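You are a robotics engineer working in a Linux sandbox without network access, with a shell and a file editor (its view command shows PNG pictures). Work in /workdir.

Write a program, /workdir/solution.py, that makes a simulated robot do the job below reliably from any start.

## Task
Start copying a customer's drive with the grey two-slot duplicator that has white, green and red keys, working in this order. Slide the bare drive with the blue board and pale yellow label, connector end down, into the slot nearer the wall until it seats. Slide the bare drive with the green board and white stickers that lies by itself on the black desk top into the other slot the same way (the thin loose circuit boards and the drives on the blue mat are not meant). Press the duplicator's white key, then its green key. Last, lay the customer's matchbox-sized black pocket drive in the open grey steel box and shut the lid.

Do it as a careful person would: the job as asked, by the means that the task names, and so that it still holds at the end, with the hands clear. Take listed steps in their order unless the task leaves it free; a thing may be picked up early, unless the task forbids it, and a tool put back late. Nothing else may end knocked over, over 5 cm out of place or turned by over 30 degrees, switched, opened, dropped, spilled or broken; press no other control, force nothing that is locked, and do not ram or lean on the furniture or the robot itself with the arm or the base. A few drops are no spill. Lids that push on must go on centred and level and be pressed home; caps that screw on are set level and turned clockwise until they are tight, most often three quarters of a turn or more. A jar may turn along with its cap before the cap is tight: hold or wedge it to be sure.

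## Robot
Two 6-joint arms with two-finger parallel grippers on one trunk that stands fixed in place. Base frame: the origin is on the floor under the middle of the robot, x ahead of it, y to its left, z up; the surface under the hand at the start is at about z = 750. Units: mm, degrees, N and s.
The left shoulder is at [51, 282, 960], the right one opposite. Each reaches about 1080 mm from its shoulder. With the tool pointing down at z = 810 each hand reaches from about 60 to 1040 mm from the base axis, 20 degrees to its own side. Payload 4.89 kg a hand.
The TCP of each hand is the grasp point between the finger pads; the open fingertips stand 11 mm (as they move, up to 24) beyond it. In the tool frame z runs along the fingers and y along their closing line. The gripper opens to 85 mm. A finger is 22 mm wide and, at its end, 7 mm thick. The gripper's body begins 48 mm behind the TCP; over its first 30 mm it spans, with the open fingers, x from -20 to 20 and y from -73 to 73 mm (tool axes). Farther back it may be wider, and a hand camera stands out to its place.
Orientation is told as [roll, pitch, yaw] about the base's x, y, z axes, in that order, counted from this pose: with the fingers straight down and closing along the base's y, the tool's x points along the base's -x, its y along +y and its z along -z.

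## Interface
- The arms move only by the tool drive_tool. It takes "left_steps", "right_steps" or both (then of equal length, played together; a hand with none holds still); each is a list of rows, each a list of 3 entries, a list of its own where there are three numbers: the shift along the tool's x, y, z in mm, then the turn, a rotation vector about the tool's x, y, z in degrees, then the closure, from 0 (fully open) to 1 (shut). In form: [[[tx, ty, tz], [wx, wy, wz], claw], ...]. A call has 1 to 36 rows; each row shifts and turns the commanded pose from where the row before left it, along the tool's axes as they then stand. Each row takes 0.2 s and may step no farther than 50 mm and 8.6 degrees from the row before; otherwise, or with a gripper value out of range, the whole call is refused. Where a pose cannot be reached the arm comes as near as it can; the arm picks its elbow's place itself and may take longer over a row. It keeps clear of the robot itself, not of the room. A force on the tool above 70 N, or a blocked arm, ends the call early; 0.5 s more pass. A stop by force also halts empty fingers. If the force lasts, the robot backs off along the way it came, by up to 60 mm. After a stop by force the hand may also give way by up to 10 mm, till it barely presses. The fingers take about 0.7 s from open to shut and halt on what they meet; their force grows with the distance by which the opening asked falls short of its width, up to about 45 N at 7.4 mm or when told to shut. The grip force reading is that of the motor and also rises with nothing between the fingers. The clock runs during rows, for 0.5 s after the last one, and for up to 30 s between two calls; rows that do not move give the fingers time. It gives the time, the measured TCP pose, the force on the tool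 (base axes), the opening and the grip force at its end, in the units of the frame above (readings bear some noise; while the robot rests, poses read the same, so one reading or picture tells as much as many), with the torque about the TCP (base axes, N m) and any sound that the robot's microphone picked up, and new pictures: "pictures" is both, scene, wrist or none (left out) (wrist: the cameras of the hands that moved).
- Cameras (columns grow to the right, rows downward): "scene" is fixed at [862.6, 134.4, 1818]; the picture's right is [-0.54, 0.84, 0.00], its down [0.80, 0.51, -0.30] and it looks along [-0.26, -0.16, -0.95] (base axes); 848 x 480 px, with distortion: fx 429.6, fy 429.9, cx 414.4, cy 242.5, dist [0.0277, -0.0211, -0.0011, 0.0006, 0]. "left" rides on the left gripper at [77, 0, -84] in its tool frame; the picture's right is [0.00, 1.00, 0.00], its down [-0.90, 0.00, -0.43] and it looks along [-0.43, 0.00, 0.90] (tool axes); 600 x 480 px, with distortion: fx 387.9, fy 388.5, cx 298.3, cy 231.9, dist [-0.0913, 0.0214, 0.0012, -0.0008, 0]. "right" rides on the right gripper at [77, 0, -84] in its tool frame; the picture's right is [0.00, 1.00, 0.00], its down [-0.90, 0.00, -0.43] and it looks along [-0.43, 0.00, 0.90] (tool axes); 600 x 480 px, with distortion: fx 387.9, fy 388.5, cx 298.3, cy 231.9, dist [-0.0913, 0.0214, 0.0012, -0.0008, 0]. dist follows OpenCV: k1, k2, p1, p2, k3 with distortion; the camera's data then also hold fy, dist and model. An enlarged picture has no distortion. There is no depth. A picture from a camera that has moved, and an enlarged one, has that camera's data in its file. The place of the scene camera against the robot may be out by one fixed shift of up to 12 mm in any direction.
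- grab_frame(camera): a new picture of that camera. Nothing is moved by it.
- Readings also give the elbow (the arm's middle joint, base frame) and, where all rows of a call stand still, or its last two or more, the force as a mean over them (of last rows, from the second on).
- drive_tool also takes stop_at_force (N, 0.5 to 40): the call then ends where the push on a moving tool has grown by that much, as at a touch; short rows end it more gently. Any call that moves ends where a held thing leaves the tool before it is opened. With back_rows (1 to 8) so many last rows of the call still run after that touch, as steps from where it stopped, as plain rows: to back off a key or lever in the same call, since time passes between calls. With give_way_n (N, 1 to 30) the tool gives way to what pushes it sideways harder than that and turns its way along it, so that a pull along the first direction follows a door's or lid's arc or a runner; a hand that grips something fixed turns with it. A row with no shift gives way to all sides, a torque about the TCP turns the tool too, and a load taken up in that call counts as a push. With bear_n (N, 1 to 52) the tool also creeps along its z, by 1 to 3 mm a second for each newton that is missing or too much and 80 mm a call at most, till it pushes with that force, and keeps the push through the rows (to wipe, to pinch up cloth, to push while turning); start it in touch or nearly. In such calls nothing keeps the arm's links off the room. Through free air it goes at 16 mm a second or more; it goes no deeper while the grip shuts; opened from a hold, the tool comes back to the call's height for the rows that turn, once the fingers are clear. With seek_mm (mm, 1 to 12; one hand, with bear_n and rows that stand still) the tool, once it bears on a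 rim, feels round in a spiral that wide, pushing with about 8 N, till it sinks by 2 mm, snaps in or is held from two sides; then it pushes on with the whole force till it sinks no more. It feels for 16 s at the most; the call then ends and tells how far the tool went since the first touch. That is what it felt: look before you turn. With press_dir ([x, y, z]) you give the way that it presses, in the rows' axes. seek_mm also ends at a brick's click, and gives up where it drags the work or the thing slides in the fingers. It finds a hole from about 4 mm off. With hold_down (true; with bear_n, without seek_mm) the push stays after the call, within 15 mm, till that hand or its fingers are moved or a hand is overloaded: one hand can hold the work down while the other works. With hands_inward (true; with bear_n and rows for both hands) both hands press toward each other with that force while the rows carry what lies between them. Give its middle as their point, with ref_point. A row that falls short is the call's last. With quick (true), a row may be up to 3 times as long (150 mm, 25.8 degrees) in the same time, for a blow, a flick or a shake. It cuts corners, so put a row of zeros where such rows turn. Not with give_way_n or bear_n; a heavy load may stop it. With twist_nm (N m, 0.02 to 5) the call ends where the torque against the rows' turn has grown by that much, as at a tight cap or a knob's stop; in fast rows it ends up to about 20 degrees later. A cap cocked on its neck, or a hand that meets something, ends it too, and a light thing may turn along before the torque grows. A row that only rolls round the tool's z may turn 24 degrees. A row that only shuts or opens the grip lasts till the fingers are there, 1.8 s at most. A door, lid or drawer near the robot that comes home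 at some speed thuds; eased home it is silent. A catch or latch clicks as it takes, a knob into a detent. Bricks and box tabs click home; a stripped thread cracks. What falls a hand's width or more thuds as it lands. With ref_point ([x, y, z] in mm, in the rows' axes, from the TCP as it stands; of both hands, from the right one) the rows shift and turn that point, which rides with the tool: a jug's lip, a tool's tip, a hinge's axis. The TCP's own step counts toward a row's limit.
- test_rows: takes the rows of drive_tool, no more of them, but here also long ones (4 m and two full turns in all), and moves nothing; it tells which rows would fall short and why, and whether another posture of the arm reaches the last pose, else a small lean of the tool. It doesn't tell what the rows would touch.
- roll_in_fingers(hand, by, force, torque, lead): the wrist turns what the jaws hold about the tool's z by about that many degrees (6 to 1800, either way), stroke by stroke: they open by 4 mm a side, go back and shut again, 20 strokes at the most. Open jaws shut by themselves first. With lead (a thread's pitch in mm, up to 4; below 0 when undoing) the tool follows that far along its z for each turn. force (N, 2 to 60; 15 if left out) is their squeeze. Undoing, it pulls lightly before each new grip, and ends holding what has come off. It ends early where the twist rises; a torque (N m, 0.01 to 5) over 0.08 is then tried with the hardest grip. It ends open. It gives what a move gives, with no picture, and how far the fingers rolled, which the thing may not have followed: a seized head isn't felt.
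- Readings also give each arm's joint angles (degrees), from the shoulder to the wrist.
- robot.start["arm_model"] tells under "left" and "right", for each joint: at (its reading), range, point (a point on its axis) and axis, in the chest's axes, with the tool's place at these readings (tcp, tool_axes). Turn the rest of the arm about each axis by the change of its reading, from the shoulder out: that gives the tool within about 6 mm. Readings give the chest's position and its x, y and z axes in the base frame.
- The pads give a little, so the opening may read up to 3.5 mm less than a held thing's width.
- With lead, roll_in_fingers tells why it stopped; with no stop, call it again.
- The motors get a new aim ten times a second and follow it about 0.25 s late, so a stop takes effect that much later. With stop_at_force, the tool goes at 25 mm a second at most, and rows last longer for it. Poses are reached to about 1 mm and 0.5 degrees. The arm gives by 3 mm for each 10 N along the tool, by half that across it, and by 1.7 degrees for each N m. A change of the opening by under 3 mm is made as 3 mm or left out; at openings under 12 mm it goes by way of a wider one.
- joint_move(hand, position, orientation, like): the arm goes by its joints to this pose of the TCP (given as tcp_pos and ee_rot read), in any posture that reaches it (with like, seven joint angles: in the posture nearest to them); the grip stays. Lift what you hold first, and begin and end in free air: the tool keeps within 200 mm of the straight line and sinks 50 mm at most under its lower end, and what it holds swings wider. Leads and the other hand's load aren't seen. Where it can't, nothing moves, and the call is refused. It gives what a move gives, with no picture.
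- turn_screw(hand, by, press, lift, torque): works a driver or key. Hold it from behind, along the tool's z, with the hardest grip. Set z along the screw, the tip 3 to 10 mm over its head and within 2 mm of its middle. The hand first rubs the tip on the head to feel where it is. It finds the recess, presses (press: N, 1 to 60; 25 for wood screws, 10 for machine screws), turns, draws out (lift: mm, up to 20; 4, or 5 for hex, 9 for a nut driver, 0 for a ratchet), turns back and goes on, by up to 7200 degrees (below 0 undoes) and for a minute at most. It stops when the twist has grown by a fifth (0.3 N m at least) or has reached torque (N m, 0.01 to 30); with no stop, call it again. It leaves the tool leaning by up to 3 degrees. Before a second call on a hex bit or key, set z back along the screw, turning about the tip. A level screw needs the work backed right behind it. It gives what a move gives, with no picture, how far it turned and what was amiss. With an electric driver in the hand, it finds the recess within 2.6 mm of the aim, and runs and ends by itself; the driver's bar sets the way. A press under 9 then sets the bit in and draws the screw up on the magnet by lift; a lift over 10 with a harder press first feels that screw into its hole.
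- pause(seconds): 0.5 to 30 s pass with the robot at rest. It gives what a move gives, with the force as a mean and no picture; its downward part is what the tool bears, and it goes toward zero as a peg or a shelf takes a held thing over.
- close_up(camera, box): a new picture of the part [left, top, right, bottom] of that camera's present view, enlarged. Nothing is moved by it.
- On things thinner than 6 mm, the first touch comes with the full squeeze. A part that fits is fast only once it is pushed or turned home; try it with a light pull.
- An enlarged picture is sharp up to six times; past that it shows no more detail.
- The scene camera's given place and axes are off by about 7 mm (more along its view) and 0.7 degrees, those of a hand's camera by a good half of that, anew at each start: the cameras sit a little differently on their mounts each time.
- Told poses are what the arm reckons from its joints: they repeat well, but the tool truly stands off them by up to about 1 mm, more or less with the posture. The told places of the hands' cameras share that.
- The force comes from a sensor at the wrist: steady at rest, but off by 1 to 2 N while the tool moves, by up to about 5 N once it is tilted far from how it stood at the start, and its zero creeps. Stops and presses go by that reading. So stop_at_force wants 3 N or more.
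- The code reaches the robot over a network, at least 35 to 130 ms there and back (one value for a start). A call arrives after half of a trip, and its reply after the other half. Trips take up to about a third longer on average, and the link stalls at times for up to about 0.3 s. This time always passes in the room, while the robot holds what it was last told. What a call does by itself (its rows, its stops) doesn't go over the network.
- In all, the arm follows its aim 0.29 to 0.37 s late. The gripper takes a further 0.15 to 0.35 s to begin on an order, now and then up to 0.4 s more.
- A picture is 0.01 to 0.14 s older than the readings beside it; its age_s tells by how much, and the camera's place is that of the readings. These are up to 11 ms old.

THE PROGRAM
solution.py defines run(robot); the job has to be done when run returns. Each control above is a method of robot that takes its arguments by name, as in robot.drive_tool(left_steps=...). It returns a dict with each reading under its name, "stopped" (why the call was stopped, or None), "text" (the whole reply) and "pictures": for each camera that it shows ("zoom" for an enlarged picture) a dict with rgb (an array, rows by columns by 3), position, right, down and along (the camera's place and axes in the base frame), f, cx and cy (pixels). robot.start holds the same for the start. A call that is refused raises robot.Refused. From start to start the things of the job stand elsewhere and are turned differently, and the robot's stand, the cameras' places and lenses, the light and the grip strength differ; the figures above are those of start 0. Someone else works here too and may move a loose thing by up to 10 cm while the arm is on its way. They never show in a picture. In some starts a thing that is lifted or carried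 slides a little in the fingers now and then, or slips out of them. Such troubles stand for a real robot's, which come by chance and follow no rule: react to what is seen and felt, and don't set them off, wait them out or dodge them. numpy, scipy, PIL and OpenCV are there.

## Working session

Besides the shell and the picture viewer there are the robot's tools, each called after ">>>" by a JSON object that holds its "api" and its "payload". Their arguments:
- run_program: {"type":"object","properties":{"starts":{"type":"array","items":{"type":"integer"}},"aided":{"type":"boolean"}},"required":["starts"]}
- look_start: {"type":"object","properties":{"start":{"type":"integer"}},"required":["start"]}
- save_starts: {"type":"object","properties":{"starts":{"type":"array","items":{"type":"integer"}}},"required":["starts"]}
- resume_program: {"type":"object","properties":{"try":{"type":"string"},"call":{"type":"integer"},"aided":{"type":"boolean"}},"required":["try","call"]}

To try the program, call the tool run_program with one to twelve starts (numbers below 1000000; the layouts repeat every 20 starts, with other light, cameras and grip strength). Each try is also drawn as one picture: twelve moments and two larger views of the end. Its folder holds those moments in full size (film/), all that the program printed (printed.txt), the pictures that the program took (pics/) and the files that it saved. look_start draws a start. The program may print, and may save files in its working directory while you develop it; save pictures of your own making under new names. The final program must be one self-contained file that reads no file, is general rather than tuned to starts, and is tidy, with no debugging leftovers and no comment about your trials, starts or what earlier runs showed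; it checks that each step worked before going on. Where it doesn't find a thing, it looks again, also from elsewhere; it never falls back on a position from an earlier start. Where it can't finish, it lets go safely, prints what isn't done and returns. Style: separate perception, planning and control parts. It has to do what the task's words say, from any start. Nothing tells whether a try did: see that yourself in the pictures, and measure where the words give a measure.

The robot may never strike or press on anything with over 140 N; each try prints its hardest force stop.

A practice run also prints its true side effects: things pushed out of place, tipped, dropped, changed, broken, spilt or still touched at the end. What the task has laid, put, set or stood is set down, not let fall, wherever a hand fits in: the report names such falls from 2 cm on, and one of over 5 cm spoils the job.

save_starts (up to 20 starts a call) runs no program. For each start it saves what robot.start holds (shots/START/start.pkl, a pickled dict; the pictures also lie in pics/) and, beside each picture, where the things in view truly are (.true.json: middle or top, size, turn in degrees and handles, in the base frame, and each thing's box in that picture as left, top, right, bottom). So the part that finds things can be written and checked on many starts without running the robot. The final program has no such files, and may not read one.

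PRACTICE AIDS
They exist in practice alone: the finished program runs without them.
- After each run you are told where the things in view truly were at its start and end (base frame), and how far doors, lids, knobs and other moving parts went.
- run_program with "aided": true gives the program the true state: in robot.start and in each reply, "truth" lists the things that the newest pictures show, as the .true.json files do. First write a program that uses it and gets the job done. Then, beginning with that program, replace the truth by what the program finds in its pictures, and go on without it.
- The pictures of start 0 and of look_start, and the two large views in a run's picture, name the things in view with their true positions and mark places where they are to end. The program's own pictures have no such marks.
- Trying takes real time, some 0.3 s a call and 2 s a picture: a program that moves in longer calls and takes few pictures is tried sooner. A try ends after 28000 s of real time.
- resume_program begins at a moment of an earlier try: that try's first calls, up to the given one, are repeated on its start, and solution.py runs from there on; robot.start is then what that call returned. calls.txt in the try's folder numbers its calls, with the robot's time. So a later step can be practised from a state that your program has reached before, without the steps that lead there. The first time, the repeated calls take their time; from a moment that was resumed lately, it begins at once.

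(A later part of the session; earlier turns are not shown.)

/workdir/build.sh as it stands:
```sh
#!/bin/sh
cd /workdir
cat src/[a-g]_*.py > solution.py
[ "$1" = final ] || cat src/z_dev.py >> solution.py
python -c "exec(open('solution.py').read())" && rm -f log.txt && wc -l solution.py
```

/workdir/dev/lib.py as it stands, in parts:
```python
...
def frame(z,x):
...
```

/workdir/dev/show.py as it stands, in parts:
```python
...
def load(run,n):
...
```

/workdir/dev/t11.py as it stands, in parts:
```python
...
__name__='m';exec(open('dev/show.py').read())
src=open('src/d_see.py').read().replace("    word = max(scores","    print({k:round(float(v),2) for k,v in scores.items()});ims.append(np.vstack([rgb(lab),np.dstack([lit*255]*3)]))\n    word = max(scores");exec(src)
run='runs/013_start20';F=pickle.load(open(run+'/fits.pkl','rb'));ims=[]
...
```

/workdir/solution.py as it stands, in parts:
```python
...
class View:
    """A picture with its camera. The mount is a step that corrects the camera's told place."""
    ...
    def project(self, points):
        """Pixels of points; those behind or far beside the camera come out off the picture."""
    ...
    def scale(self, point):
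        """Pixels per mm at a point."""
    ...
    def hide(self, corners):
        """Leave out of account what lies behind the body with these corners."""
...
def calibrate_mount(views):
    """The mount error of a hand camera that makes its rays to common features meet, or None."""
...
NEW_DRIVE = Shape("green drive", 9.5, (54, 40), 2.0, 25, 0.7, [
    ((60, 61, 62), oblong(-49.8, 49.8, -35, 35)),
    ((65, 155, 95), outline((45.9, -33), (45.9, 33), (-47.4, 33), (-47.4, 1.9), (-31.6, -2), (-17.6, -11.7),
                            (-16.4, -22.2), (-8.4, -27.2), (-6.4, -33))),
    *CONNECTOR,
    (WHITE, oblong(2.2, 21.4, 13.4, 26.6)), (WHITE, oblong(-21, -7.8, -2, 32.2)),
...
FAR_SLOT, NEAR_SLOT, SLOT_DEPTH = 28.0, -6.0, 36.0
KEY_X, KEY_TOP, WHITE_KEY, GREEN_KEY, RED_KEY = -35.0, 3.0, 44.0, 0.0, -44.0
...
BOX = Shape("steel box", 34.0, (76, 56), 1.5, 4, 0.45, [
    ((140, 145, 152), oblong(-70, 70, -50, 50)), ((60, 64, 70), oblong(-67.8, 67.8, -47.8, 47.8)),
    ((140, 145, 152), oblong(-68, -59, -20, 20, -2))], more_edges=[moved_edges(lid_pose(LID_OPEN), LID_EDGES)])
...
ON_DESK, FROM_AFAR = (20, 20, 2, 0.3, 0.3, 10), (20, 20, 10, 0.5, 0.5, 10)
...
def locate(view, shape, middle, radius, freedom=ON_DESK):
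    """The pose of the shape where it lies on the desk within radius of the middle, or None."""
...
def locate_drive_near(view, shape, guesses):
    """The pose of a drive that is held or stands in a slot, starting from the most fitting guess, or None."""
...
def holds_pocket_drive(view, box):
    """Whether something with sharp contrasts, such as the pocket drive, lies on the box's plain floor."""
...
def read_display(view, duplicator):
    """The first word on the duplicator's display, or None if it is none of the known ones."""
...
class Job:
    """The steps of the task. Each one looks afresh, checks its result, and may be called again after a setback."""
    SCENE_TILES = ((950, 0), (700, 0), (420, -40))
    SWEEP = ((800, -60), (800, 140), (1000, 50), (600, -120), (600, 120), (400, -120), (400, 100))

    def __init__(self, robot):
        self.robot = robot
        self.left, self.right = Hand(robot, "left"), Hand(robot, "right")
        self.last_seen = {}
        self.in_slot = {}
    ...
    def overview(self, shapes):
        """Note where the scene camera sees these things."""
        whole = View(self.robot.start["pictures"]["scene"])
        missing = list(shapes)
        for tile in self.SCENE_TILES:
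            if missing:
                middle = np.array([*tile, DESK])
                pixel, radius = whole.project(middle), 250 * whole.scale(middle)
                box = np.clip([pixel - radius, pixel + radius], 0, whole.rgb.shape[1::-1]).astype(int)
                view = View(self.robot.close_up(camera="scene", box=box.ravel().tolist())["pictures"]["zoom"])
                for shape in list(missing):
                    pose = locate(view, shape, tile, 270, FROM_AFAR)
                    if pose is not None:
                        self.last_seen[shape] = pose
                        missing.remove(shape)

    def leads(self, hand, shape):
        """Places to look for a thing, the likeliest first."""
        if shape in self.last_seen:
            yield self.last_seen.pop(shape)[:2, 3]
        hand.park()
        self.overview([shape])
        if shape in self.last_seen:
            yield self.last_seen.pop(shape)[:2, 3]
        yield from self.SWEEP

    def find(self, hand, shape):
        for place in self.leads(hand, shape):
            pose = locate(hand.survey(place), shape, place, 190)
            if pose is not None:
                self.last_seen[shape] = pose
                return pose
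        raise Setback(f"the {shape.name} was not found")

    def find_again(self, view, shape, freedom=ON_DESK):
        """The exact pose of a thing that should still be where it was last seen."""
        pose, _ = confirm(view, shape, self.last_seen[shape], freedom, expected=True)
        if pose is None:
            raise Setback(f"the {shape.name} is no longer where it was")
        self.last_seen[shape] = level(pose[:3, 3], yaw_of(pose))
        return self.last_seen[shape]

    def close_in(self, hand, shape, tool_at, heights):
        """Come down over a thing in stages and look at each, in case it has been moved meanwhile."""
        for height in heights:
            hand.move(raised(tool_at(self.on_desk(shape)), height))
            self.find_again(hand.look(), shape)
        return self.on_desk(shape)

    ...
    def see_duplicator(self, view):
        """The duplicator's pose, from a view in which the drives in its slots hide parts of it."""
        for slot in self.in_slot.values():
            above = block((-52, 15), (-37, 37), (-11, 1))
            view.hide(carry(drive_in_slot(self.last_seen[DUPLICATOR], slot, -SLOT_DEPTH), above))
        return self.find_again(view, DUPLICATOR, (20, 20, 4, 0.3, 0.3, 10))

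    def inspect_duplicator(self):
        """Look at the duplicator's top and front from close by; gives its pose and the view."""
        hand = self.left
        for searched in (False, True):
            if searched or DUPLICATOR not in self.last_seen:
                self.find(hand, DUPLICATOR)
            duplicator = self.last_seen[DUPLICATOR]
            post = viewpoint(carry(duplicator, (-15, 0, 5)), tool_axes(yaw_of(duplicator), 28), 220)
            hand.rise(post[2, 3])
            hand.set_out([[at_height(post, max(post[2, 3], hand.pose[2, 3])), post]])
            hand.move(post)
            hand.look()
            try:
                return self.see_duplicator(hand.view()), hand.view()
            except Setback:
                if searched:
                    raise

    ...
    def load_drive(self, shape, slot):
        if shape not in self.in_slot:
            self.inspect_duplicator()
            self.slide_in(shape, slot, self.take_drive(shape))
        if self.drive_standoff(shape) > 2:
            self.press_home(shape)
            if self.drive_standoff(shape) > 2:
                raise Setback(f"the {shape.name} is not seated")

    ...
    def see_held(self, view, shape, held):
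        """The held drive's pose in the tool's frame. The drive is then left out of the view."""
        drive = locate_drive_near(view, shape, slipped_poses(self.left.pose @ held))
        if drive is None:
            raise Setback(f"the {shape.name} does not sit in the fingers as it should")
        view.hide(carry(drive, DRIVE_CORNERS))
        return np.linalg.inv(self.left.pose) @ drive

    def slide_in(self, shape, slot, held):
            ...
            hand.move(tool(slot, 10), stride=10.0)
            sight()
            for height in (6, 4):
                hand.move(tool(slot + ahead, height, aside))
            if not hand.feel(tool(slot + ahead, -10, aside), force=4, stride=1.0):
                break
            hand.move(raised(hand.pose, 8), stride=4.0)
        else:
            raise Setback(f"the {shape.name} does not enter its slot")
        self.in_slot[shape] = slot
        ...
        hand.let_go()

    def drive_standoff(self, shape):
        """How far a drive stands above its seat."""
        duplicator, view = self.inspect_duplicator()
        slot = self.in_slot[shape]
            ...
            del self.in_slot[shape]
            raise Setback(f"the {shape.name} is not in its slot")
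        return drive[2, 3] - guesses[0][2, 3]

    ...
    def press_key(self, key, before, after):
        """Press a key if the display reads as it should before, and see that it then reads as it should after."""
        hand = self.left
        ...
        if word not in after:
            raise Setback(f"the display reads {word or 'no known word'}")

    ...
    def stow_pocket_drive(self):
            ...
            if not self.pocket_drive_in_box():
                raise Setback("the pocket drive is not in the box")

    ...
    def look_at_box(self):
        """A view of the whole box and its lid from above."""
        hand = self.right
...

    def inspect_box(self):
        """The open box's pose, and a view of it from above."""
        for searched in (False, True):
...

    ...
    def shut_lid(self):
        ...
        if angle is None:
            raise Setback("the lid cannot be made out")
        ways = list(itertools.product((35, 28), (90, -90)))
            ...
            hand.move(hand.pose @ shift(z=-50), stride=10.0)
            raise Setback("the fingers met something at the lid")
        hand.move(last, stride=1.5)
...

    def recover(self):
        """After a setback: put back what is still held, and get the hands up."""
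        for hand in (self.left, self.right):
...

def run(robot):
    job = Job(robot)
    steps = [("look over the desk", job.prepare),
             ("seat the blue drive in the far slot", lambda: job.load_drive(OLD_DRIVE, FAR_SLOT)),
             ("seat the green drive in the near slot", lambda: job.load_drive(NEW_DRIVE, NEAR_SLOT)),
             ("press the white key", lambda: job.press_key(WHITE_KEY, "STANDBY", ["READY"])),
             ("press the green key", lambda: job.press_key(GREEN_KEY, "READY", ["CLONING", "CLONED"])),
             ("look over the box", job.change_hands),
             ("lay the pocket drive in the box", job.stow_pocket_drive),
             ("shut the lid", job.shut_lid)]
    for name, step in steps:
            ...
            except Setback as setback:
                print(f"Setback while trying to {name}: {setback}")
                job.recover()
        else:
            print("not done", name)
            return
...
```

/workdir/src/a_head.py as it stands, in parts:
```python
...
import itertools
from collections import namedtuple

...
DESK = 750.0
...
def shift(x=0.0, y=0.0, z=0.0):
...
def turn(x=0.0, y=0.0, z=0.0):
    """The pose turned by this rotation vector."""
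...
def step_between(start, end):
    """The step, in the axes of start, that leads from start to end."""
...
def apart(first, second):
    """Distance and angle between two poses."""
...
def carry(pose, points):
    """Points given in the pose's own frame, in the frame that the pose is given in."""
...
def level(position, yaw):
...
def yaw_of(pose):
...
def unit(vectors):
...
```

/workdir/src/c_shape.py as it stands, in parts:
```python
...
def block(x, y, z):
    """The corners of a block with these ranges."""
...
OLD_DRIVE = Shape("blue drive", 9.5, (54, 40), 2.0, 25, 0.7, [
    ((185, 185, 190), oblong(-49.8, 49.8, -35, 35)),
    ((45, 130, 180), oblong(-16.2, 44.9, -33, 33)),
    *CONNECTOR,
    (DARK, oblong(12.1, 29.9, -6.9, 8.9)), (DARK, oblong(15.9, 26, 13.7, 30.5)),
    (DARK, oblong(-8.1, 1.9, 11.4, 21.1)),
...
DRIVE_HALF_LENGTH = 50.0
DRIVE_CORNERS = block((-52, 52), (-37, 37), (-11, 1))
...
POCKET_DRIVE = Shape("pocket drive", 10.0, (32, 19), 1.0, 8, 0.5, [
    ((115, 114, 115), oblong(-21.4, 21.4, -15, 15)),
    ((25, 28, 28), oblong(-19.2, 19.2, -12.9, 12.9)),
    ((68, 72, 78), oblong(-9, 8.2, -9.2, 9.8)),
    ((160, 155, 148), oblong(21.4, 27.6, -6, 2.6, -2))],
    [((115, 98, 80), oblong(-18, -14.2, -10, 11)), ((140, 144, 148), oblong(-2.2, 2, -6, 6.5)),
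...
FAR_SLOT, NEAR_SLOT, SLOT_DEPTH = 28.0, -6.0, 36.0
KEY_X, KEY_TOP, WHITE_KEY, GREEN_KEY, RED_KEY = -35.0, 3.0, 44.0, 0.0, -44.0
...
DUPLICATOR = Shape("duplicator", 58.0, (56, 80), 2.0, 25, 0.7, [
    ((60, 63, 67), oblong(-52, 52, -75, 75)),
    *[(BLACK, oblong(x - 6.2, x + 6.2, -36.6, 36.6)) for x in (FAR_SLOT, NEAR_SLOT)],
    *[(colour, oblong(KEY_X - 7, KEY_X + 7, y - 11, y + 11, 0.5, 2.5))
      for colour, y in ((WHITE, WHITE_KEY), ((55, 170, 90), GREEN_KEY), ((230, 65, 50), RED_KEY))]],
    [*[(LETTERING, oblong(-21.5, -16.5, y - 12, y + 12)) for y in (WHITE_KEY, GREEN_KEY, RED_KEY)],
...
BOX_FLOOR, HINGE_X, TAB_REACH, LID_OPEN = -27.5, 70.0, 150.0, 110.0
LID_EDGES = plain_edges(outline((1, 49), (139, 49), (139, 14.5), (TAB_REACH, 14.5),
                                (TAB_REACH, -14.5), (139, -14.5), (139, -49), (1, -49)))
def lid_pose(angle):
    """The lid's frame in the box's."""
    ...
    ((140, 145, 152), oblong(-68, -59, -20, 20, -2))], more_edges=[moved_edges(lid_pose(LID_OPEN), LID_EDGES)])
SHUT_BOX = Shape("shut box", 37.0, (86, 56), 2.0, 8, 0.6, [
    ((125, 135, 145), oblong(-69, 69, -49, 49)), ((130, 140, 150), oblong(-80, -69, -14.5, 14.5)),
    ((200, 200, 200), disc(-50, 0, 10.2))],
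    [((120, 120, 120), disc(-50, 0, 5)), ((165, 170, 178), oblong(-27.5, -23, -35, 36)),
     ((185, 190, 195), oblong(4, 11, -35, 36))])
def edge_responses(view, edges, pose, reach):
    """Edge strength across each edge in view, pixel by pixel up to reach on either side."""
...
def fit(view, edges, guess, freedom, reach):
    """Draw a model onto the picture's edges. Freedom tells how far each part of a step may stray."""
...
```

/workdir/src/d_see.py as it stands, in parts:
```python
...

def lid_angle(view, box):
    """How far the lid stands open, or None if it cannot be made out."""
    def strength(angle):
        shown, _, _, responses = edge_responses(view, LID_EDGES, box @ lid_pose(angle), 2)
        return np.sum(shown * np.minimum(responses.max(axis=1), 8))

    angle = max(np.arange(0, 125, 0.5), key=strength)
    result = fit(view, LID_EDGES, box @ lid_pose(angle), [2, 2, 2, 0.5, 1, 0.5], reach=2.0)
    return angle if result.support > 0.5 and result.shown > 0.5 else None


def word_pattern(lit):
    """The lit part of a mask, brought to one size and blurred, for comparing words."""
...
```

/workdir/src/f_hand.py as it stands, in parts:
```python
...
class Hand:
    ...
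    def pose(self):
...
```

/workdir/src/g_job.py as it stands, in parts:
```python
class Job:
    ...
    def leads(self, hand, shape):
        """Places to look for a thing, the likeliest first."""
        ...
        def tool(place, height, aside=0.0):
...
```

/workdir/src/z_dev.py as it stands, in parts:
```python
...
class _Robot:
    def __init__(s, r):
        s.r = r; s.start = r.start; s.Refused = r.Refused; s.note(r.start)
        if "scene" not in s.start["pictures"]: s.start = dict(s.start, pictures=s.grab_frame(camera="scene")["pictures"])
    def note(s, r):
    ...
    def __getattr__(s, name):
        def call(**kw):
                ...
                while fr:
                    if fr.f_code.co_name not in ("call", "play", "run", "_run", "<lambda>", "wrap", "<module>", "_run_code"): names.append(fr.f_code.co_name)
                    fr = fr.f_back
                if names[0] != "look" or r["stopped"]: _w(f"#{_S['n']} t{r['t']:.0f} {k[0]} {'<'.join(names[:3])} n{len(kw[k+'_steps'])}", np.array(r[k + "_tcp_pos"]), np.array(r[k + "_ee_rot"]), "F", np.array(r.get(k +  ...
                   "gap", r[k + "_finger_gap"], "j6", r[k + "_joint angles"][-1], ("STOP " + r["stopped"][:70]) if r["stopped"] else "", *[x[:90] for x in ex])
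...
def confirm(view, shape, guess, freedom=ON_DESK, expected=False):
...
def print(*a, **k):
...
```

```bash
cd /workdir && cp -r src src_v1 && sed -i 's/(86, 56), 2.0, 8, 0.6/(86, 56), 2.0, 8, 0.7/' src/c_shape.py && python - <<'E'
s=open('src/d_see.py').read()
a=s.index("def lid_angle");b=s.index("def word_pattern")
s=s[:a]+'''def lid_angle(view, box):
    """How far the raised lid stands open, or None if it cannot be made out."""
    def strength(angle):
        shown, _, _, responses = edge_responses(view, LID_EDGES, box @ lid_pose(angle), 2)
        return np.sum(shown * np.minimum(responses.max(axis=1), 8))

    angle = max(np.arange(70, 120, 0.5), key=strength)
    result = fit(view, LID_EDGES, box @ lid_pose(angle), [2, 2, 2, 0.5, 1, 0.5], reach=2.0)
    return angle if result.support > 0.4 and result.shown > 0.5 else None


'''+s[b:]
open('src/d_see.py','w').write(s)
E
cat > src/e_plan.py <<'E'


# ======================================================================================
# Planning
# ======================================================================================

FULL_GAP, FINGER_HALF_WIDTH = 85.3, 11.0
CAMERA_PLACE, CAMERA_AXIS = np.array([77.0, 0.0, -84.0]), np.array([-0.43, 0.0, 0.903])
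TRAVEL_HEIGHT = 1000.0
POINTING_DOWN = turn(y=180)
DRIVE_WIDTH, DRIVE_OPEN_GAP, DRIVE_GRIP_X, DRIVE_LIFT = 70.0, 81.0, -10.0, 25.0
POCKET_WIDTH, POCKET_OPEN_GAP, POCKET_LIFT = 30.0, 46.0, 46.0
LID_GAP, LID_OVERLAP = 36.0, 14.0

# Places on the desk (x, and y toward the hand's own side) with the yaw, tilt and roll to view them with.
CALIBRATION_LOOKS = ((600, 130, 0, 0, 0), (770, -20, 0, 0, 0), (820, 40, 0, 22, 0), (680, 0, -55, -12, 0),
                     (660, 100, 15, 22, 180), (790, 30, 15, 45, 180))


def tool_axes(yaw=0.0, tilt=0.0, roll=0.0):
    """Fingers that lean by tilt from straight down toward yaw. At roll 0 the camera trails, at 180 it leads."""
    return turn(z=yaw) @ turn(y=-tilt) @ POINTING_DOWN @ turn(z=roll)


def fingertip(gap):
    """How far the fingertips stand beyond the TCP; they move on an arc as they close."""
    return np.sqrt(57.15 ** 2 - (gap / 2 - 4.9) ** 2) - 32.0


def finger_bodies(gap):
    """Corners of the two fingers and their links, in the tool's frame."""
    for side in (-1, 1):
        yield block((-13, 13), side * (gap / 2 + np.array([0, 11])), (-30, fingertip(gap) + 2))
        yield block((-21, 21), side * (gap / 2 + np.array([0, 35])), (-50, fingertip(gap) - 33))


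def hand_balls(gap):
    """Balls (x, y, z, radius) that fill the fingers, the gripper, its camera and the wrist, in the tool's frame."""
    tip = fingertip(gap)
    fingers = [(x, side * (gap / 2 + 3.5), tip - back, 4.5) for x in (-7, 7) for side in (-1, 1) for back in (4, 18)]
    links = [(0, side * (gap / 2 + out), tip - back, 19) for side in (-1, 1) for out, back in ((10, 45), (14, 70))]
    body = [(0, 0, -back, 45) for back in range(95, 260, 40)]
    return np.array([*fingers, *links, *body, (*CAMERA_PLACE - 12 * CAMERA_AXIS, 30)])


# A block that the hand has to stay clear of: the pose of its middle, and its half sizes.
Obstacle = namedtuple("Obstacle", "pose half")


def duplicator_obstacles(duplicator, filled_slots):
    drives = [drive_in_slot(duplicator, slot, -SLOT_DEPTH) @ shift(z=-5) for slot in filled_slots]
    return [Obstacle(duplicator @ shift(z=-28), (52, 75, 31)), *[Obstacle(drive, (50, 35, 5)) for drive in drives]]


def box_obstacles(box):
    walls = [Obstacle(box @ shift(68 * side, 0, -14), (2, 50, 17)) for side in (-1, 1)]
    walls += [Obstacle(box @ shift(0, 48 * side, -14), (70, 2, 17)) for side in (-1, 1)]
    return [*walls, Obstacle(box @ shift(-64, 0, -1), (6, 20, 2)),
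            Obstacle(box @ lid_pose(LID_OPEN) @ shift(TAB_REACH / 2), (TAB_REACH / 2, 50, 6))]


def clearance(tool, gap, obstacles):
    """The least distance between the hand and the obstacles."""
    balls = hand_balls(gap)
    beyond = [np.abs(carry(np.linalg.inv(pose) @ tool, balls[:, :3])) - half for pose, half in obstacles]
    return min([np.inf, *(np.min(np.linalg.norm(np.maximum(part, 0), axis=1) - balls[:, 3]) for part in beyond)])


def corner_on(point, tilt, gap, roll=0.0):
    """The tool pose that sets the lowest edge of the leaning fingertips on the origin of the level pose point."""
    return point @ tool_axes(0, tilt) @ shift(-FINGER_HALF_WIDTH * np.sign(tilt), 0, -fingertip(gap)) @ turn(z=roll)


def viewpoint(target, axes, distance):
    """The tool pose from which the camera looks at the target over this distance."""
    return shift(*target) @ axes @ shift(*-(CAMERA_PLACE + distance * CAMERA_AXIS))


def overlook(target, axes):
    """The tool pose at travel height from which the camera looks at the target."""
    below = viewpoint(target, axes, 0)[2, 3]
    return viewpoint(target, axes, (below - TRAVEL_HEIGHT) / (axes[2, :3] @ CAMERA_AXIS))


def raised(pose, height):
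    return shift(z=height) @ pose


def at_height(pose, height):
    return raised(pose, height - pose[2, 3])


def from_above(*poses):
    """The poses, led by a pose at travel height over the first."""
    return [at_height(poses[0], TRAVEL_HEIGHT), *poses]


def line(start, end, stride, angle, long_way=False):
    """Poses along the straight line to the end. The tool's axis swings over directly; it rolls either way round."""
    change = np.linalg.inv(start) @ end
    normal = np.cross([0, 0, 1], change[:3, 2])
    swing = unit(normal) * np.degrees(np.arctan2(np.linalg.norm(normal), change[2, 2]))
    roll = yaw_of(turn(*-swing) @ change)
    roll -= long_way * np.copysign(360, roll)
    count = max(np.linalg.norm(change[:3, 3]) / stride, np.linalg.norm([*swing, roll]) / angle, 1)
    return [start @ shift(*part * change[:3, 3]) @ turn(*part * swing) @ turn(z=part * roll)
            for part in np.linspace(0, 1, int(np.ceil(count)) + 1)[1:]]


def course(start, goals, stride, angle, long_way=False):
    """The start and the poses that lead through the goals; only the first leg may roll the long way round."""
    poses = [start]
    for leg, goal in enumerate(goals):
        poses += line(poses[-1], goal, stride, angle, long_way and leg == 0)
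    return poses


def drive_grasp(drive, gap, tilt, roll=180):
    """Fingertips on the desk on both sides of the drive, leaning by tilt toward its connector."""
    return corner_on(drive @ shift(DRIVE_GRIP_X, 0, -OLD_DRIVE.height), tilt, gap, roll)


def staging_place(duplicator):
    """The pose of a drive that lies before the duplicator, ready to be taken with leaning fingers."""
    return duplicator @ shift(-165, 0, OLD_DRIVE.height - DUPLICATOR.height)


def drive_swings(start, end, pitch):
    """Two series of drive poses, one each way round, that lead low over the desk from one lying pose to another.

    The connector end dips by pitch on the way.
    """
    short = (yaw_of(end) - yaw_of(start) + 180) % 360 - 180
    for yaw in (short, short - np.copysign(360, short)):
        poses = [level(start[:3, 3] + part * (end - start)[:3, 3], yaw_of(start) + part * yaw) @ turn(y=part * pitch)
                 for part in np.linspace(0, 1, 7)]
        yield [raised(pose, DESK + DRIVE_LIFT - carry(pose, DRIVE_CORNERS)[:, 2].min()) for pose in poses]


def drive_in_slot(duplicator, slot, height):
    """The pose of a drive in line with a slot, board to the front, its connector at this height over the top."""
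    return duplicator @ shift(slot - OLD_DRIVE.height / 2, 0, height + DRIVE_HALF_LENGTH) @ turn(y=90) @ turn(x=180)


def slipped_poses(drive):
    """Poses to which a held drive may have slid or pivoted between the finger pads."""
    pivot = shift(DRIVE_GRIP_X, 0, -OLD_DRIVE.height / 2)
    return [drive @ pivot @ turn(y=angle) @ np.linalg.inv(pivot) @ shift(along, 0, across)
            for angle in range(-24, 25, 6) for along in range(-16, 17, 4) for across in (-4, 0, 4)]


def key_touch(duplicator, key):
    return corner_on(duplicator @ shift(KEY_X, key, KEY_TOP), 48, 0)


def pocket_grasp(pocket, gap, roll):
    return corner_on(pocket @ shift(z=-POCKET_DRIVE.height), 0, gap, roll)


def pocket_in_box(box, roll):
    """The tool pose that lays the held pocket drive on the middle of the box's floor."""
    return pocket_grasp(box @ shift(z=BOX_FLOOR + POCKET_DRIVE.height), POCKET_WIDTH, roll)


def low_approach(tool, box):
    """The tool pose, at the same height and on the way to the box, from which the hand has to climb over the lid."""
    lid = carry(box, (HINGE_X + 25, 0, 0))[:2]
    way = box[:2, 3] - tool[:2, 3]
    for part in np.linspace(0, 1, 50):
        place = tool[:2, 3] + part * way
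        if min(np.linalg.norm(place - lid), np.linalg.norm(place - box[:2, 3])) < 190:
            break
    return shift(*part * way) @ tool


def box_lookouts(box):
    """Tool poses from which the camera sees the box with its lid past the fingers, from either side."""
    return [box @ shift(50, side * 31, 255) @ tool_axes(side * 90) for side in (1, -1)]


def lid_cage(box, angle, lean, roll):
    """The tool pose with the lid's tab loosely between the fingers while the lid stands at this angle.

    The rear finger pushes the lid over; from there on the lid rests on the front finger. The hand
    leans toward the box's front as the lid comes down, by lean in the end.
    """
    tilt = np.interp(angle, [0, 30, 80, LID_OPEN], [lean, lean, 8, -10])
    aside = np.interp(angle, [60, 100], [LID_GAP / 2 - 1, -8])
    tab = (lid_pose(angle) @ shift(TAB_REACH))[:3, 3]
    return box @ shift(*tab) @ tool_axes(0, tilt) @ shift(-aside, 0, LID_OVERLAP - fingertip(LID_GAP)) @ turn(z=roll)


def lid_stroke(box, angle, lean, roll):
    """Tool poses along the lid's arc until it is nearly shut, out from under the tab, and away."""
    arc = [lid_cage(box, part, lean, roll) for part in (*np.linspace(angle, 8, 11), 1.5)]
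    free = shift(*-13 * box[:3, 0]) @ arc[-1]
    return [*arc, free, free @ shift(z=-50)]
E
sed -i 's/\[LID_GAP \/ 2 - 1, -8\]/[LID_GAP \/ 2 - 1, 0]/' src/e_plan.py
```

```text
(no output)
```

```bash
cd /workdir && sed -i 's/links = \[.*/links = [(0, side * (gap \/ 2 + out), tip - back, radius)\n             for side in (-1, 1) for out, back, radius in ((8, 45, 13), (12, 70, 20))]/' src/e_plan.py && cat > src/f_hand.py <<'E'


# ======================================================================================
# Control
# ======================================================================================

class Setback(Exception):
    """Something did not go as planned; the step can be tried anew."""


class NoWay(Setback):
    """The hand lacks the reach or the room for what was planned."""


class Hand:
    """One arm with its gripper and camera."""
    ROWS_PER_CALL = 36

    def __init__(self, robot, side):
        self.robot, self.side = robot, side
        self.outward = 1 if side == "left" else -1
        self.reading = robot.start
        self.closure = 1 - min(self.gap, FULL_GAP) / FULL_GAP
        self.mount = np.zeros(6)
        self.load_width = self.taken_at = self.lost_at = None

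    @property
    def pose(self):
        pose = shift(*self.reading[f"{self.side}_tcp_pos"])
        pose[:3, :3] = Rotation.from_euler("xyz", self.reading[f"{self.side}_ee_rot"], degrees=True).as_matrix()
        return pose @ POINTING_DOWN

    @property
    def gap(self):
        return self.reading[f"{self.side}_finger_gap"]

    # Moving

    def steps(self, poses):
        steps = [step_between(start, end) for start, end in zip(poses, poses[1:])]
        return {f"{self.side}_steps": [[step[:3].tolist(), step[3:].tolist(), float(self.closure)] for step in steps]}

    def play(self, poses, **options):
        """Run through the poses. Tells whether the hand was stopped; raises if its load slips."""
        for first in range(0, len(poses) - 1, self.ROWS_PER_CALL):
            self.reading = self.robot.drive_tool(**self.steps(poses[first:first + self.ROWS_PER_CALL + 1]), **options)
            if self.load_width and abs(self.gap - self.load_width) > 5:
                self.load_width, self.lost_at = None, self.pose[:2, 3]
                self.hold_still(4)
                self.load_width = self.gap if self.gap > 3 else None
                raise Setback("the load slipped in the fingers")
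            if self.reading["stopped"]:
                return True
        return False

    def hold_still(self, rows, **options):
        self.play([self.pose] * (rows + 1), **options)

    def move(self, *goals, stride=40.0, long_way=False):
        """Go through free air; more slowly with a load."""
        stride, angle = (min(stride, 25.0), 6.0) if self.load_width else (stride, 8.0)
        if self.play(course(self.pose, goals, stride, angle, long_way)):
            raise Setback(f"the {self.side} arm was stopped: {self.reading['stopped']}")
        if apart(self.pose, goals[-1])[0] > 15:
            raise Setback(f"the {self.side} arm fell short of its goal")

    def feel(self, *goals, force, stride=5.0):
        """Go until the push on the tool has grown by force, and tell whether it did."""
        return self.play(course(self.pose, goals, stride, 2.0), stop_at_force=force)

    def reaches(self, goals, long_way=False):
        try:
            answer = self.robot.test_rows(**self.steps(course(self.pose, goals, 400.0, 60.0, long_way)))
        except self.robot.Refused:
            return False
        return "every row is in reach" in answer

    def has_room(self, goals, obstacles, long_way=False):
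        return all(clearance(pose, self.gap, obstacles) > 2
                   for pose in course(self.pose, goals, 25.0, 15.0, long_way)[1:])

    def set_out(self, plans, obstacles=()):
        """Go to the first pose of the first plan that has room and is in reach, and return that plan's index."""
        for index, goals in enumerate(plans):
            for long_way in (False, True):
                if self.has_room(goals, obstacles, long_way) and self.reaches(goals, long_way):
                    self.move(goals[0], long_way=long_way)
                    return index
        raise NoWay(f"the {self.side} hand has no way to its goal")

    def rise(self, height=TRAVEL_HEIGHT):
        """Go straight up; toward the robot as well if the arm is too stretched for that."""
        if self.pose[2, 3] < height - 5:
            above = at_height(self.pose, height)
            self.move(above if self.reaches([above]) else shift(x=-100) @ above)

    def park(self):
        self.rise()
        self.set_out([[shift(420, 420 * self.outward, 1120) @ tool_axes()]])

    # Looking

    def look(self):
        self.hold_still(1, pictures="wrist")
        return self.view()

    def view(self):
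        """The picture just taken, with the fingers left out."""
        view = View(self.reading["pictures"][self.side], self.mount)
        for body in finger_bodies(self.gap):
            view.hide(carry(self.pose, body))
        return view

    def calibrate(self):
        """Look at the desk from several sides to learn how the camera really sits on the hand."""
        views = []
        for back in (0, 70):
            for x, y, yaw, tilt, roll in CALIBRATION_LOOKS:
                post = overlook((x - back, y * self.outward, DESK), tool_axes(yaw * self.outward, tilt, roll))
                with suppress(NoWay):
                    self.set_out([[post]])
                    views.append(self.look())
            mount = calibrate_mount(views)
            if mount is not None:
                self.mount = mount
                return
        raise Setback(f"the {self.side} camera could not be calibrated")

    def survey(self, place):
        """A view of a place on the desk from travel height, from well this side of the desk's far edge."""
        self.rise()
        tilt = np.interp(place[0], [350, 600, 800, 1050], [-15, 0, 0, 18])
        self.set_out([[overlook((*place, DESK), tool_axes(0, tilt + more))] for more in (0, 12, -12, 24)])
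        return self.look()

    # Handling things

    def open_to(self, gap):
        self.load_width, self.closure = None, 1 - gap / FULL_GAP
        self.hold_still(3)

    def touch_down(self, goal, early=5.0):
        """Sink until the tool touches about at the goal, and tell how much higher that was."""
        if self.feel(raised(goal, early + 3), force=6):
            raise NoWay(f"something is in the way of the {self.side} hand")
        if not self.feel(raised(goal, -10), force=4, stride=1.0):
            raise Setback(f"the {self.side} hand did not touch where it should")
        return self.pose[2, 3] - goal[2, 3]

    def pick(self, open_grasp, shut_grasp, width):
        """Feel for the ground beside a thing with the open fingers, and grip it just above."""
        above = self.touch_down(open_grasp)
        if above > 4:
            raise NoWay("the fingers did not get down beside the thing")
        self.move(raised(shut_grasp, above + 3))
        self.move(raised(shut_grasp, above + 0.7))
        self.taken_at, self.closure = self.pose, 1.0
        self.hold_still(5)
        if abs(self.gap - width) > 4:
            caught = self.gap
            self.let_go()
            raise Setback(f"the fingers closed to {caught:.0f} mm, not to {width:.0f}")
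        self.load_width = self.gap

    def let_go(self):
        """Open just wide enough and draw back along the fingers."""
        self.open_to(min(self.gap + 14, FULL_GAP))
        self.move(self.pose @ shift(z=-45), stride=10.0)

    def put_back(self):
        """Set the load down where it was taken."""
        self.rise()
        self.set_out([from_above(self.taken_at), [raised(self.taken_at, 120), self.taken_at]])
        self.move(raised(self.taken_at, 120))
        self.feel(raised(self.taken_at, -5), force=4, stride=3.0)
        self.let_go()

    def drag(self, touch, way):
        """Set the shut fingertips lightly on a flat thing and slide it by way."""
        self.touch_down(touch, early=20.0)
        self.hold_still(6, bear_n=6)
        self.play(course(self.pose, [shift(*way) @ self.pose], 3.0, 2.0), bear_n=6)
        self.move(raised(self.pose, 30), stride=10.0)
E
sed -i 's/^from collections import namedtuple/from collections import namedtuple\nfrom contextlib import suppress/' src/a_head.py
cat > src/g_job.py <<'E'


class Job:
    """The steps of the task. Each one looks afresh, checks its result, and may be called again after a setback."""
    SCENE_TILES = ((950, 0), (700, 0), (420, -40))
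    SWEEP = ((800, -60), (800, 140), (1000, 50), (600, -120), (600, 120), (400, -120), (400, 100))

    def __init__(self, robot):
        self.robot = robot
        self.left, self.right = Hand(robot, "left"), Hand(robot, "right")
        self.last_seen = {}
        self.in_slot = {}
        self.pocket_laid = False

    # Finding things

    def overview(self, shapes):
        """Note where the scene camera sees these things."""
        whole = View(self.robot.start["pictures"]["scene"])
        missing = list(shapes)
        for tile in self.SCENE_TILES:
            if missing:
                middle = np.array([*tile, DESK])
                pixel, radius = whole.project(middle), 250 * whole.scale(middle)
                box = np.clip([pixel - radius, pixel + radius], 0, whole.rgb.shape[1::-1]).astype(int)
                view = View(self.robot.close_up(camera="scene", box=box.ravel().tolist())["pictures"]["zoom"])
                for shape in list(missing):
                    pose = locate(view, shape, tile, 270, FROM_AFAR)
                    if pose is not None:
                        self.last_seen[shape] = pose
                        missing.remove(shape)

    def leads(self, hand, shape):
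        """Places to look for a thing, the likeliest first."""
        if hand.lost_at is not None and shape.portable:
            place, hand.lost_at = hand.lost_at, None
            yield place
        if shape in self.last_seen:
            yield self.last_seen.pop(shape)[:2, 3]
        hand.park()
        self.overview([shape])
        if shape in self.last_seen:
            yield self.last_seen.pop(shape)[:2, 3]
        yield from self.SWEEP

    def find(self, hand, shape):
        for place in self.leads(hand, shape):
            with suppress(NoWay):
                pose = locate(hand.survey(place), shape, place, 190)
                if pose is not None:
                    self.last_seen[shape] = pose
                    return pose
        raise Setback(f"the {shape.name} was not found")

    def find_again(self, view, shape, freedom=ON_DESK):
        """The exact pose of a thing that should still be where it was last seen."""
        pose, _ = confirm(view, shape, self.last_seen[shape], freedom, expected=True)
        if pose is None:
            raise Setback(f"the {shape.name} is no longer where it was")
        self.last_seen[shape] = level(pose[:3, 3], yaw_of(pose))
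        return self.last_seen[shape]

    def close_in(self, hand, shape, tool_at, heights):
        """Come down over a thing in stages and look at each, in case it has been moved meanwhile."""
        for height in heights:
            hand.move(raised(tool_at(self.on_desk(shape)), height))
            self.find_again(hand.look(), shape)
        return self.on_desk(shape)

    def on_desk(self, shape):
        return at_height(self.last_seen[shape], DESK + shape.height)

    def obstacles(self):
        known = box_obstacles(self.on_desk(BOX)) if BOX in self.last_seen else []
        if DUPLICATOR in self.last_seen:
            known += duplicator_obstacles(self.on_desk(DUPLICATOR), self.in_slot.values())
        return known

    def see_duplicator(self, view):
        """The duplicator's pose, from a view in which the drives in its slots hide parts of it."""
        for slot in self.in_slot.values():
            above = block((-52, 15), (-37, 37), (-11, 1))
            view.hide(carry(drive_in_slot(self.last_seen[DUPLICATOR], slot, -SLOT_DEPTH), above))
        return self.find_again(view, DUPLICATOR, (20, 20, 4, 0.3, 0.3, 10))

    def inspect_duplicator(self):
        """Look at the duplicator's top and front from close by; gives its pose and the view."""
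        hand = self.left
        for searched in (False, True):
            if searched or DUPLICATOR not in self.last_seen:
                self.find(hand, DUPLICATOR)
            duplicator = self.last_seen[DUPLICATOR]
            post = viewpoint(carry(duplicator, (-15, 0, 5)), tool_axes(yaw_of(duplicator), 28), 220)
            hand.rise(post[2, 3])
            hand.set_out([[at_height(post, max(post[2, 3], hand.pose[2, 3])), post]])
            hand.move(post)
            hand.look()
            try:
                return self.see_duplicator(hand.view()), hand.view()
            except Setback:
                if searched:
                    raise

    def look_at_box(self):
        """A view of the whole box and its lid from above."""
        hand = self.right
        hand.rise()
        posts = sorted(box_lookouts(self.on_desk(BOX)), key=lambda post: apart(post, hand.pose)[1])
        hand.set_out([[post] for post in posts])
        return hand.look()

    def inspect_box(self):
        """The open box's pose, and a view of it from above."""
        for searched in (False, True):
            if searched or BOX not in self.last_seen:
                self.find(self.right, BOX)
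            view = self.look_at_box()
            try:
                self.find_again(view, BOX)
                return self.on_desk(BOX), view
            except Setback:
                if searched:
                    raise

    # Picking things up

    def take(self, hand, shape, grasp, ways, open_gap, width):
        """Grip a thing in the first of these ways that can be done, and give its pose in the tool's frame."""
        pose = self.find(hand, shape)
        hand.open_to(open_gap)
        grasps = [grasp(pose, open_gap, *way) for way in ways]
        way = ways[hand.set_out([[raised(tool, 150), tool] for tool in grasps], self.obstacles())]
        pose = self.close_in(hand, shape, lambda seen: grasp(seen, open_gap, *way), (110, 35))
        hand.pick(grasp(pose, open_gap, *way), grasp(pose, width, *way), width)
        return np.linalg.inv(hand.pose) @ pose

    def drag_free(self, hand, shape, toward):
        """Slide a thing that the fingers cannot get at a little way toward a clear place."""
        pose = self.find(hand, shape)
        hand.open_to(0)
        top = shift(*pose[:3, 3])
        touches = [corner_on(top @ turn(z=yaw), tilt, 0) for tilt in (0, 20, 35) for yaw in (0, 45, -45, 90, -90)]
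        touch = touches[hand.set_out([[raised(tool, 120), tool] for tool in touches], self.obstacles())]
        hand.move(raised(touch, 40))
        way = (toward - pose)[:2, 3]
        hand.drag(touch, unit(way) * np.clip(np.linalg.norm(way), 20, 50))

    def swing_drive(self, held, end, pitch, further=()):
        """Lift the drive that was just gripped and bring it low over the desk to above the lying pose end."""
        hand = self.left
        plans = [[pose @ np.linalg.inv(held) for pose in poses] for poses in drive_swings(hand.pose @ held, end, pitch)]
        hand.move(plans[0][0], stride=8.0)
        hand.move(*plans[hand.set_out([[*plan, *further] for plan in plans], self.obstacles())][1:])

    def stage_drive(self, shape):
        """Lay a drive that lies awkwardly down before the duplicator."""
        hand, place = self.left, staging_place(self.on_desk(DUPLICATOR))
        ways = list(itertools.product((0, 15, -15, 30, -30), (0, 180)))
        try:
            held = self.take(hand, shape, drive_grasp, ways, DRIVE_OPEN_GAP, DRIVE_WIDTH)
        except NoWay:
            self.drag_free(hand, shape, place)
            raise
        self.swing_drive(held, place, 0)
        hand.touch_down(place @ np.linalg.inv(held), early=12.0)
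        hand.let_go()
        self.last_seen[shape] = place

    def take_drive(self, shape):
        """Grip a drive with fingers that lean toward its connector, and give its pose in the tool's frame."""
        for staged in (False, True):
            try:
                return self.take(self.left, shape, drive_grasp, [(35,), (42,), (27,)], DRIVE_OPEN_GAP, DRIVE_WIDTH)
            except NoWay:
                if staged:
                    raise
                self.stage_drive(shape)

    # The steps

    def prepare(self):
        self.right.park()
        self.left.park()
        self.overview([DUPLICATOR, OLD_DRIVE, NEW_DRIVE, POCKET_DRIVE, BOX])
        self.left.calibrate()

    def load_drive(self, shape, slot):
        if shape not in self.in_slot:
            self.inspect_duplicator()
            self.slide_in(shape, slot, self.take_drive(shape))
        if self.drive_standoff(shape) > 2:
            self.press_home(shape)
            if self.drive_standoff(shape) > 2:
                raise Setback(f"the {shape.name} is not seated")

    def see_held(self, view, shape, held):
        """The held drive's pose in the tool's frame. The drive is then left out of the view."""
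        drive = locate_drive_near(view, shape, slipped_poses(self.left.pose @ held))
        if drive is None:
            raise Setback(f"the {shape.name} does not sit in the fingers as it should")
        view.hide(carry(drive, DRIVE_CORNERS))
        return np.linalg.inv(self.left.pose) @ drive

    def slide_in(self, shape, slot, held):
        """Turn the held drive and stand it upright, line it up with the slot by sight, and push it home."""
        hand = self.left

        def tool(place, height, aside=0.0):
            return drive_in_slot(self.last_seen[DUPLICATOR] @ shift(y=aside), place, height) @ np.linalg.inv(held)

        def sight():
            nonlocal held
            view = hand.look()
            held = self.see_held(view, shape, held)
            self.see_duplicator(view)

        before = staging_place(self.on_desk(DUPLICATOR)) @ shift(-15) @ turn(z=180)
        self.swing_drive(held, before, 35, further=[tool(-90, 70), tool(slot, 20), tool(slot, -SLOT_DEPTH)])
        hand.move(tool(-130, 10), tool(-90, 70))
        sight()
        hand.move(tool(NEAR_SLOT, 22))
        sight()
        for ahead, aside in ((0, 0), (0, 0), (1.5, 0), (-1.5, 0), (0, 1.5), (0, -1.5), (3, 0), (-3, 0)):
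            hand.move(tool(slot, 10), stride=10.0)
            sight()
            for height in (6, 4):
                hand.move(tool(slot + ahead, height, aside))
            if not hand.feel(tool(slot + ahead, -10, aside), force=4, stride=1.0):
                break
            hand.move(raised(hand.pose, 8), stride=4.0)
        else:
            raise Setback(f"the {shape.name} does not enter its slot")
        self.in_slot[shape] = slot
        try:
            if not hand.feel(raised(hand.pose, 15 - SLOT_DEPTH), force=10, stride=2.0):
                hand.feel(raised(hand.pose, -25), force=12, stride=1.0)
        finally:
            hand.let_go()

    def drive_standoff(self, shape):
        """How far a drive stands above its seat."""
        duplicator, view = self.inspect_duplicator()
        slot = self.in_slot[shape]
        view.hide(carry(duplicator, block((-52, slot - 6), (-75, 75), (-58, 1))))
        guesses = [drive_in_slot(duplicator, slot, height) for height in np.arange(-SLOT_DEPTH, 0, 3.0)]
        drive = locate_drive_near(view, shape, guesses)
        if drive is None:
            del self.in_slot[shape]
            raise Setback(f"the {shape.name} is not in its slot")
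        return drive[2, 3] - guesses[0][2, 3]

    def press_home(self, shape):
        hand = self.left
        top = self.last_seen[DUPLICATOR] @ shift(self.in_slot[shape], 0, 2 * DRIVE_HALF_LENGTH - SLOT_DEPTH)
        push = corner_on(top, 50, 0)
        hand.open_to(0)
        hand.move(at_height(hand.pose, push[2, 3] + 50), raised(push, 50))
        hand.feel(raised(push, -15), force=20, stride=2.0)
        hand.move(raised(push, 50))

    def press_key(self, key, before, after):
        """Press a key if the display reads as it should before, and see that it then reads as it should after."""
        hand = self.left
        duplicator, view = self.inspect_duplicator()
        if read_display(view, duplicator) == before:
            hand.open_to(0)
            hand.move(raised(key_touch(self.on_desk(DUPLICATOR), key), 35))
            self.see_duplicator(hand.look())
            touch = key_touch(self.on_desk(DUPLICATOR), key)
            hand.move(raised(touch, 8), stride=10.0)
            hand.feel(raised(touch, -10), force=6, stride=1.0)
            hand.move(raised(touch, 25), stride=10.0)
            duplicator, view = self.inspect_duplicator()
        word = read_display(view, duplicator)
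        if word not in after:
            raise Setback(f"the display reads {word or 'no known word'}")

    def change_hands(self):
        self.left.park()
        self.right.calibrate()

    def stow_pocket_drive(self):
        hand = self.right
        box, view = self.inspect_box()
        if self.pocket_laid and holds_pocket_drive(view, box):
            return
        self.pocket_laid = False
        try:
            self.take(hand, POCKET_DRIVE, pocket_grasp, [(0,), (180,)], POCKET_OPEN_GAP, POCKET_WIDTH)
        except NoWay:
            self.drag_free(hand, POCKET_DRIVE, box)
            raise
        hand.move(raised(hand.pose, POCKET_LIFT), stride=8.0)
        hand.move(low_approach(hand.pose, box))
        hand.rise()
        rolls = (0, 30, -30, 60, -60)
        roll = rolls[hand.set_out([from_above(pocket_in_box(box, roll)) for roll in rolls])]
        box = self.close_in(hand, BOX, lambda pose: pocket_in_box(pose, roll), (220, 130, 65))
        hand.touch_down(pocket_in_box(box, roll), early=12.0)
        hand.let_go()
        self.pocket_laid = True
        box, view = self.inspect_box()
        if not holds_pocket_drive(view, box):
            raise Setback("the pocket drive is not in the box")

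    def lid_is_shut(self):
        if BOX not in self.last_seen:
            return False
        box = self.on_desk(BOX)
        return locate(self.look_at_box(), SHUT_BOX, box[:2, 3], 120) is not None

    def shut_lid(self):
        hand = self.right
        if self.lid_is_shut():
            return
        box, view = self.inspect_box()
        angle = lid_angle(view, box)
        if angle is None:
            raise Setback("the lid cannot be made out")
        ways = list(itertools.product((35, 28), (90, -90)))
        way = ways[hand.set_out([from_above(*lid_stroke(box, angle, *way)) for way in ways])]
        hand.open_to(LID_GAP)
        first, *arc, last, free, clear = lid_stroke(box, angle, *way)
        hand.move(first @ shift(z=-32))
        if apart(self.find_again(hand.look(), BOX), box)[0] > 6:
            raise Setback("the box has moved")
        if hand.feel(first, force=4, stride=2.0) or hand.feel(*arc, force=10):
            hand.move(hand.pose @ shift(z=-50), stride=10.0)
            raise Setback("the fingers met something at the lid")
        hand.move(last, stride=1.5)
        hand.move(free, stride=0.8)
        hand.move(clear, stride=10.0)
        if not self.lid_is_shut():
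            raise Setback("the lid is not shut")

    def recover(self):
        """After a setback: put back what is still held, and get the hands up."""
        for hand in (self.left, self.right):
            if hand.load_width:
                hand.put_back()
            hand.rise()


def run(robot):
    job = Job(robot)
    steps = [("look over the desk", job.prepare),
             ("seat the blue drive in the far slot", lambda: job.load_drive(OLD_DRIVE, FAR_SLOT)),
             ("seat the green drive in the near slot", lambda: job.load_drive(NEW_DRIVE, NEAR_SLOT)),
             ("press the white key", lambda: job.press_key(WHITE_KEY, "STANDBY", ["READY"])),
             ("press the green key", lambda: job.press_key(GREEN_KEY, "READY", ["CLONING", "CLONED"])),
             ("look over the box", job.change_hands),
             ("lay the pocket drive in the box", job.stow_pocket_drive),
             ("shut the lid", job.shut_lid)]
    for name, step in steps:
        for _ in range(4):
            try:
                step()
                break
            except Setback as setback:
                print(f"Setback while trying to {name}: {setback}")
                job.recover()
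        else:
            print("not done", name)
            return
    job.right.park()
E
sed -i 's/ and shape.portable:/ and shape not in (DUPLICATOR, BOX):/' src/g_job.py
sed -i 's/if names\[0\] != "look" or/if "look" not in names[:2] or/; s/"play", "run"/"play", "hold_still", "run"/' src/z_dev.py
./build.sh; python - <<'E'
exec(open('solution.py').read().split("# ---- development")[0])
np.set_printoptions(precision=1,suppress=True)
import pickle
d=level([850,50,759.5],0);g=drive_grasp(d,70,35);print(g)
dup=level([1020,50,808],0);print(drive_in_slot(dup,28,10)@np.linalg.inv(np.linalg.inv(g)@d))
E
```

```text
1313 solution.py
[[  0.8   0.    0.6 839.5]
 [  0.   -1.    0.   50. ]
 [  0.6   0.   -0.8 769.9]
 [  0.    0.    0.    1. ]]
[[  -0.6   -0.     0.8 1032.9]
 [  -0.     1.     0.    50. ]
 [  -0.8   -0.    -0.6  878.5]
 [   0.     0.     0.     1. ]]
```

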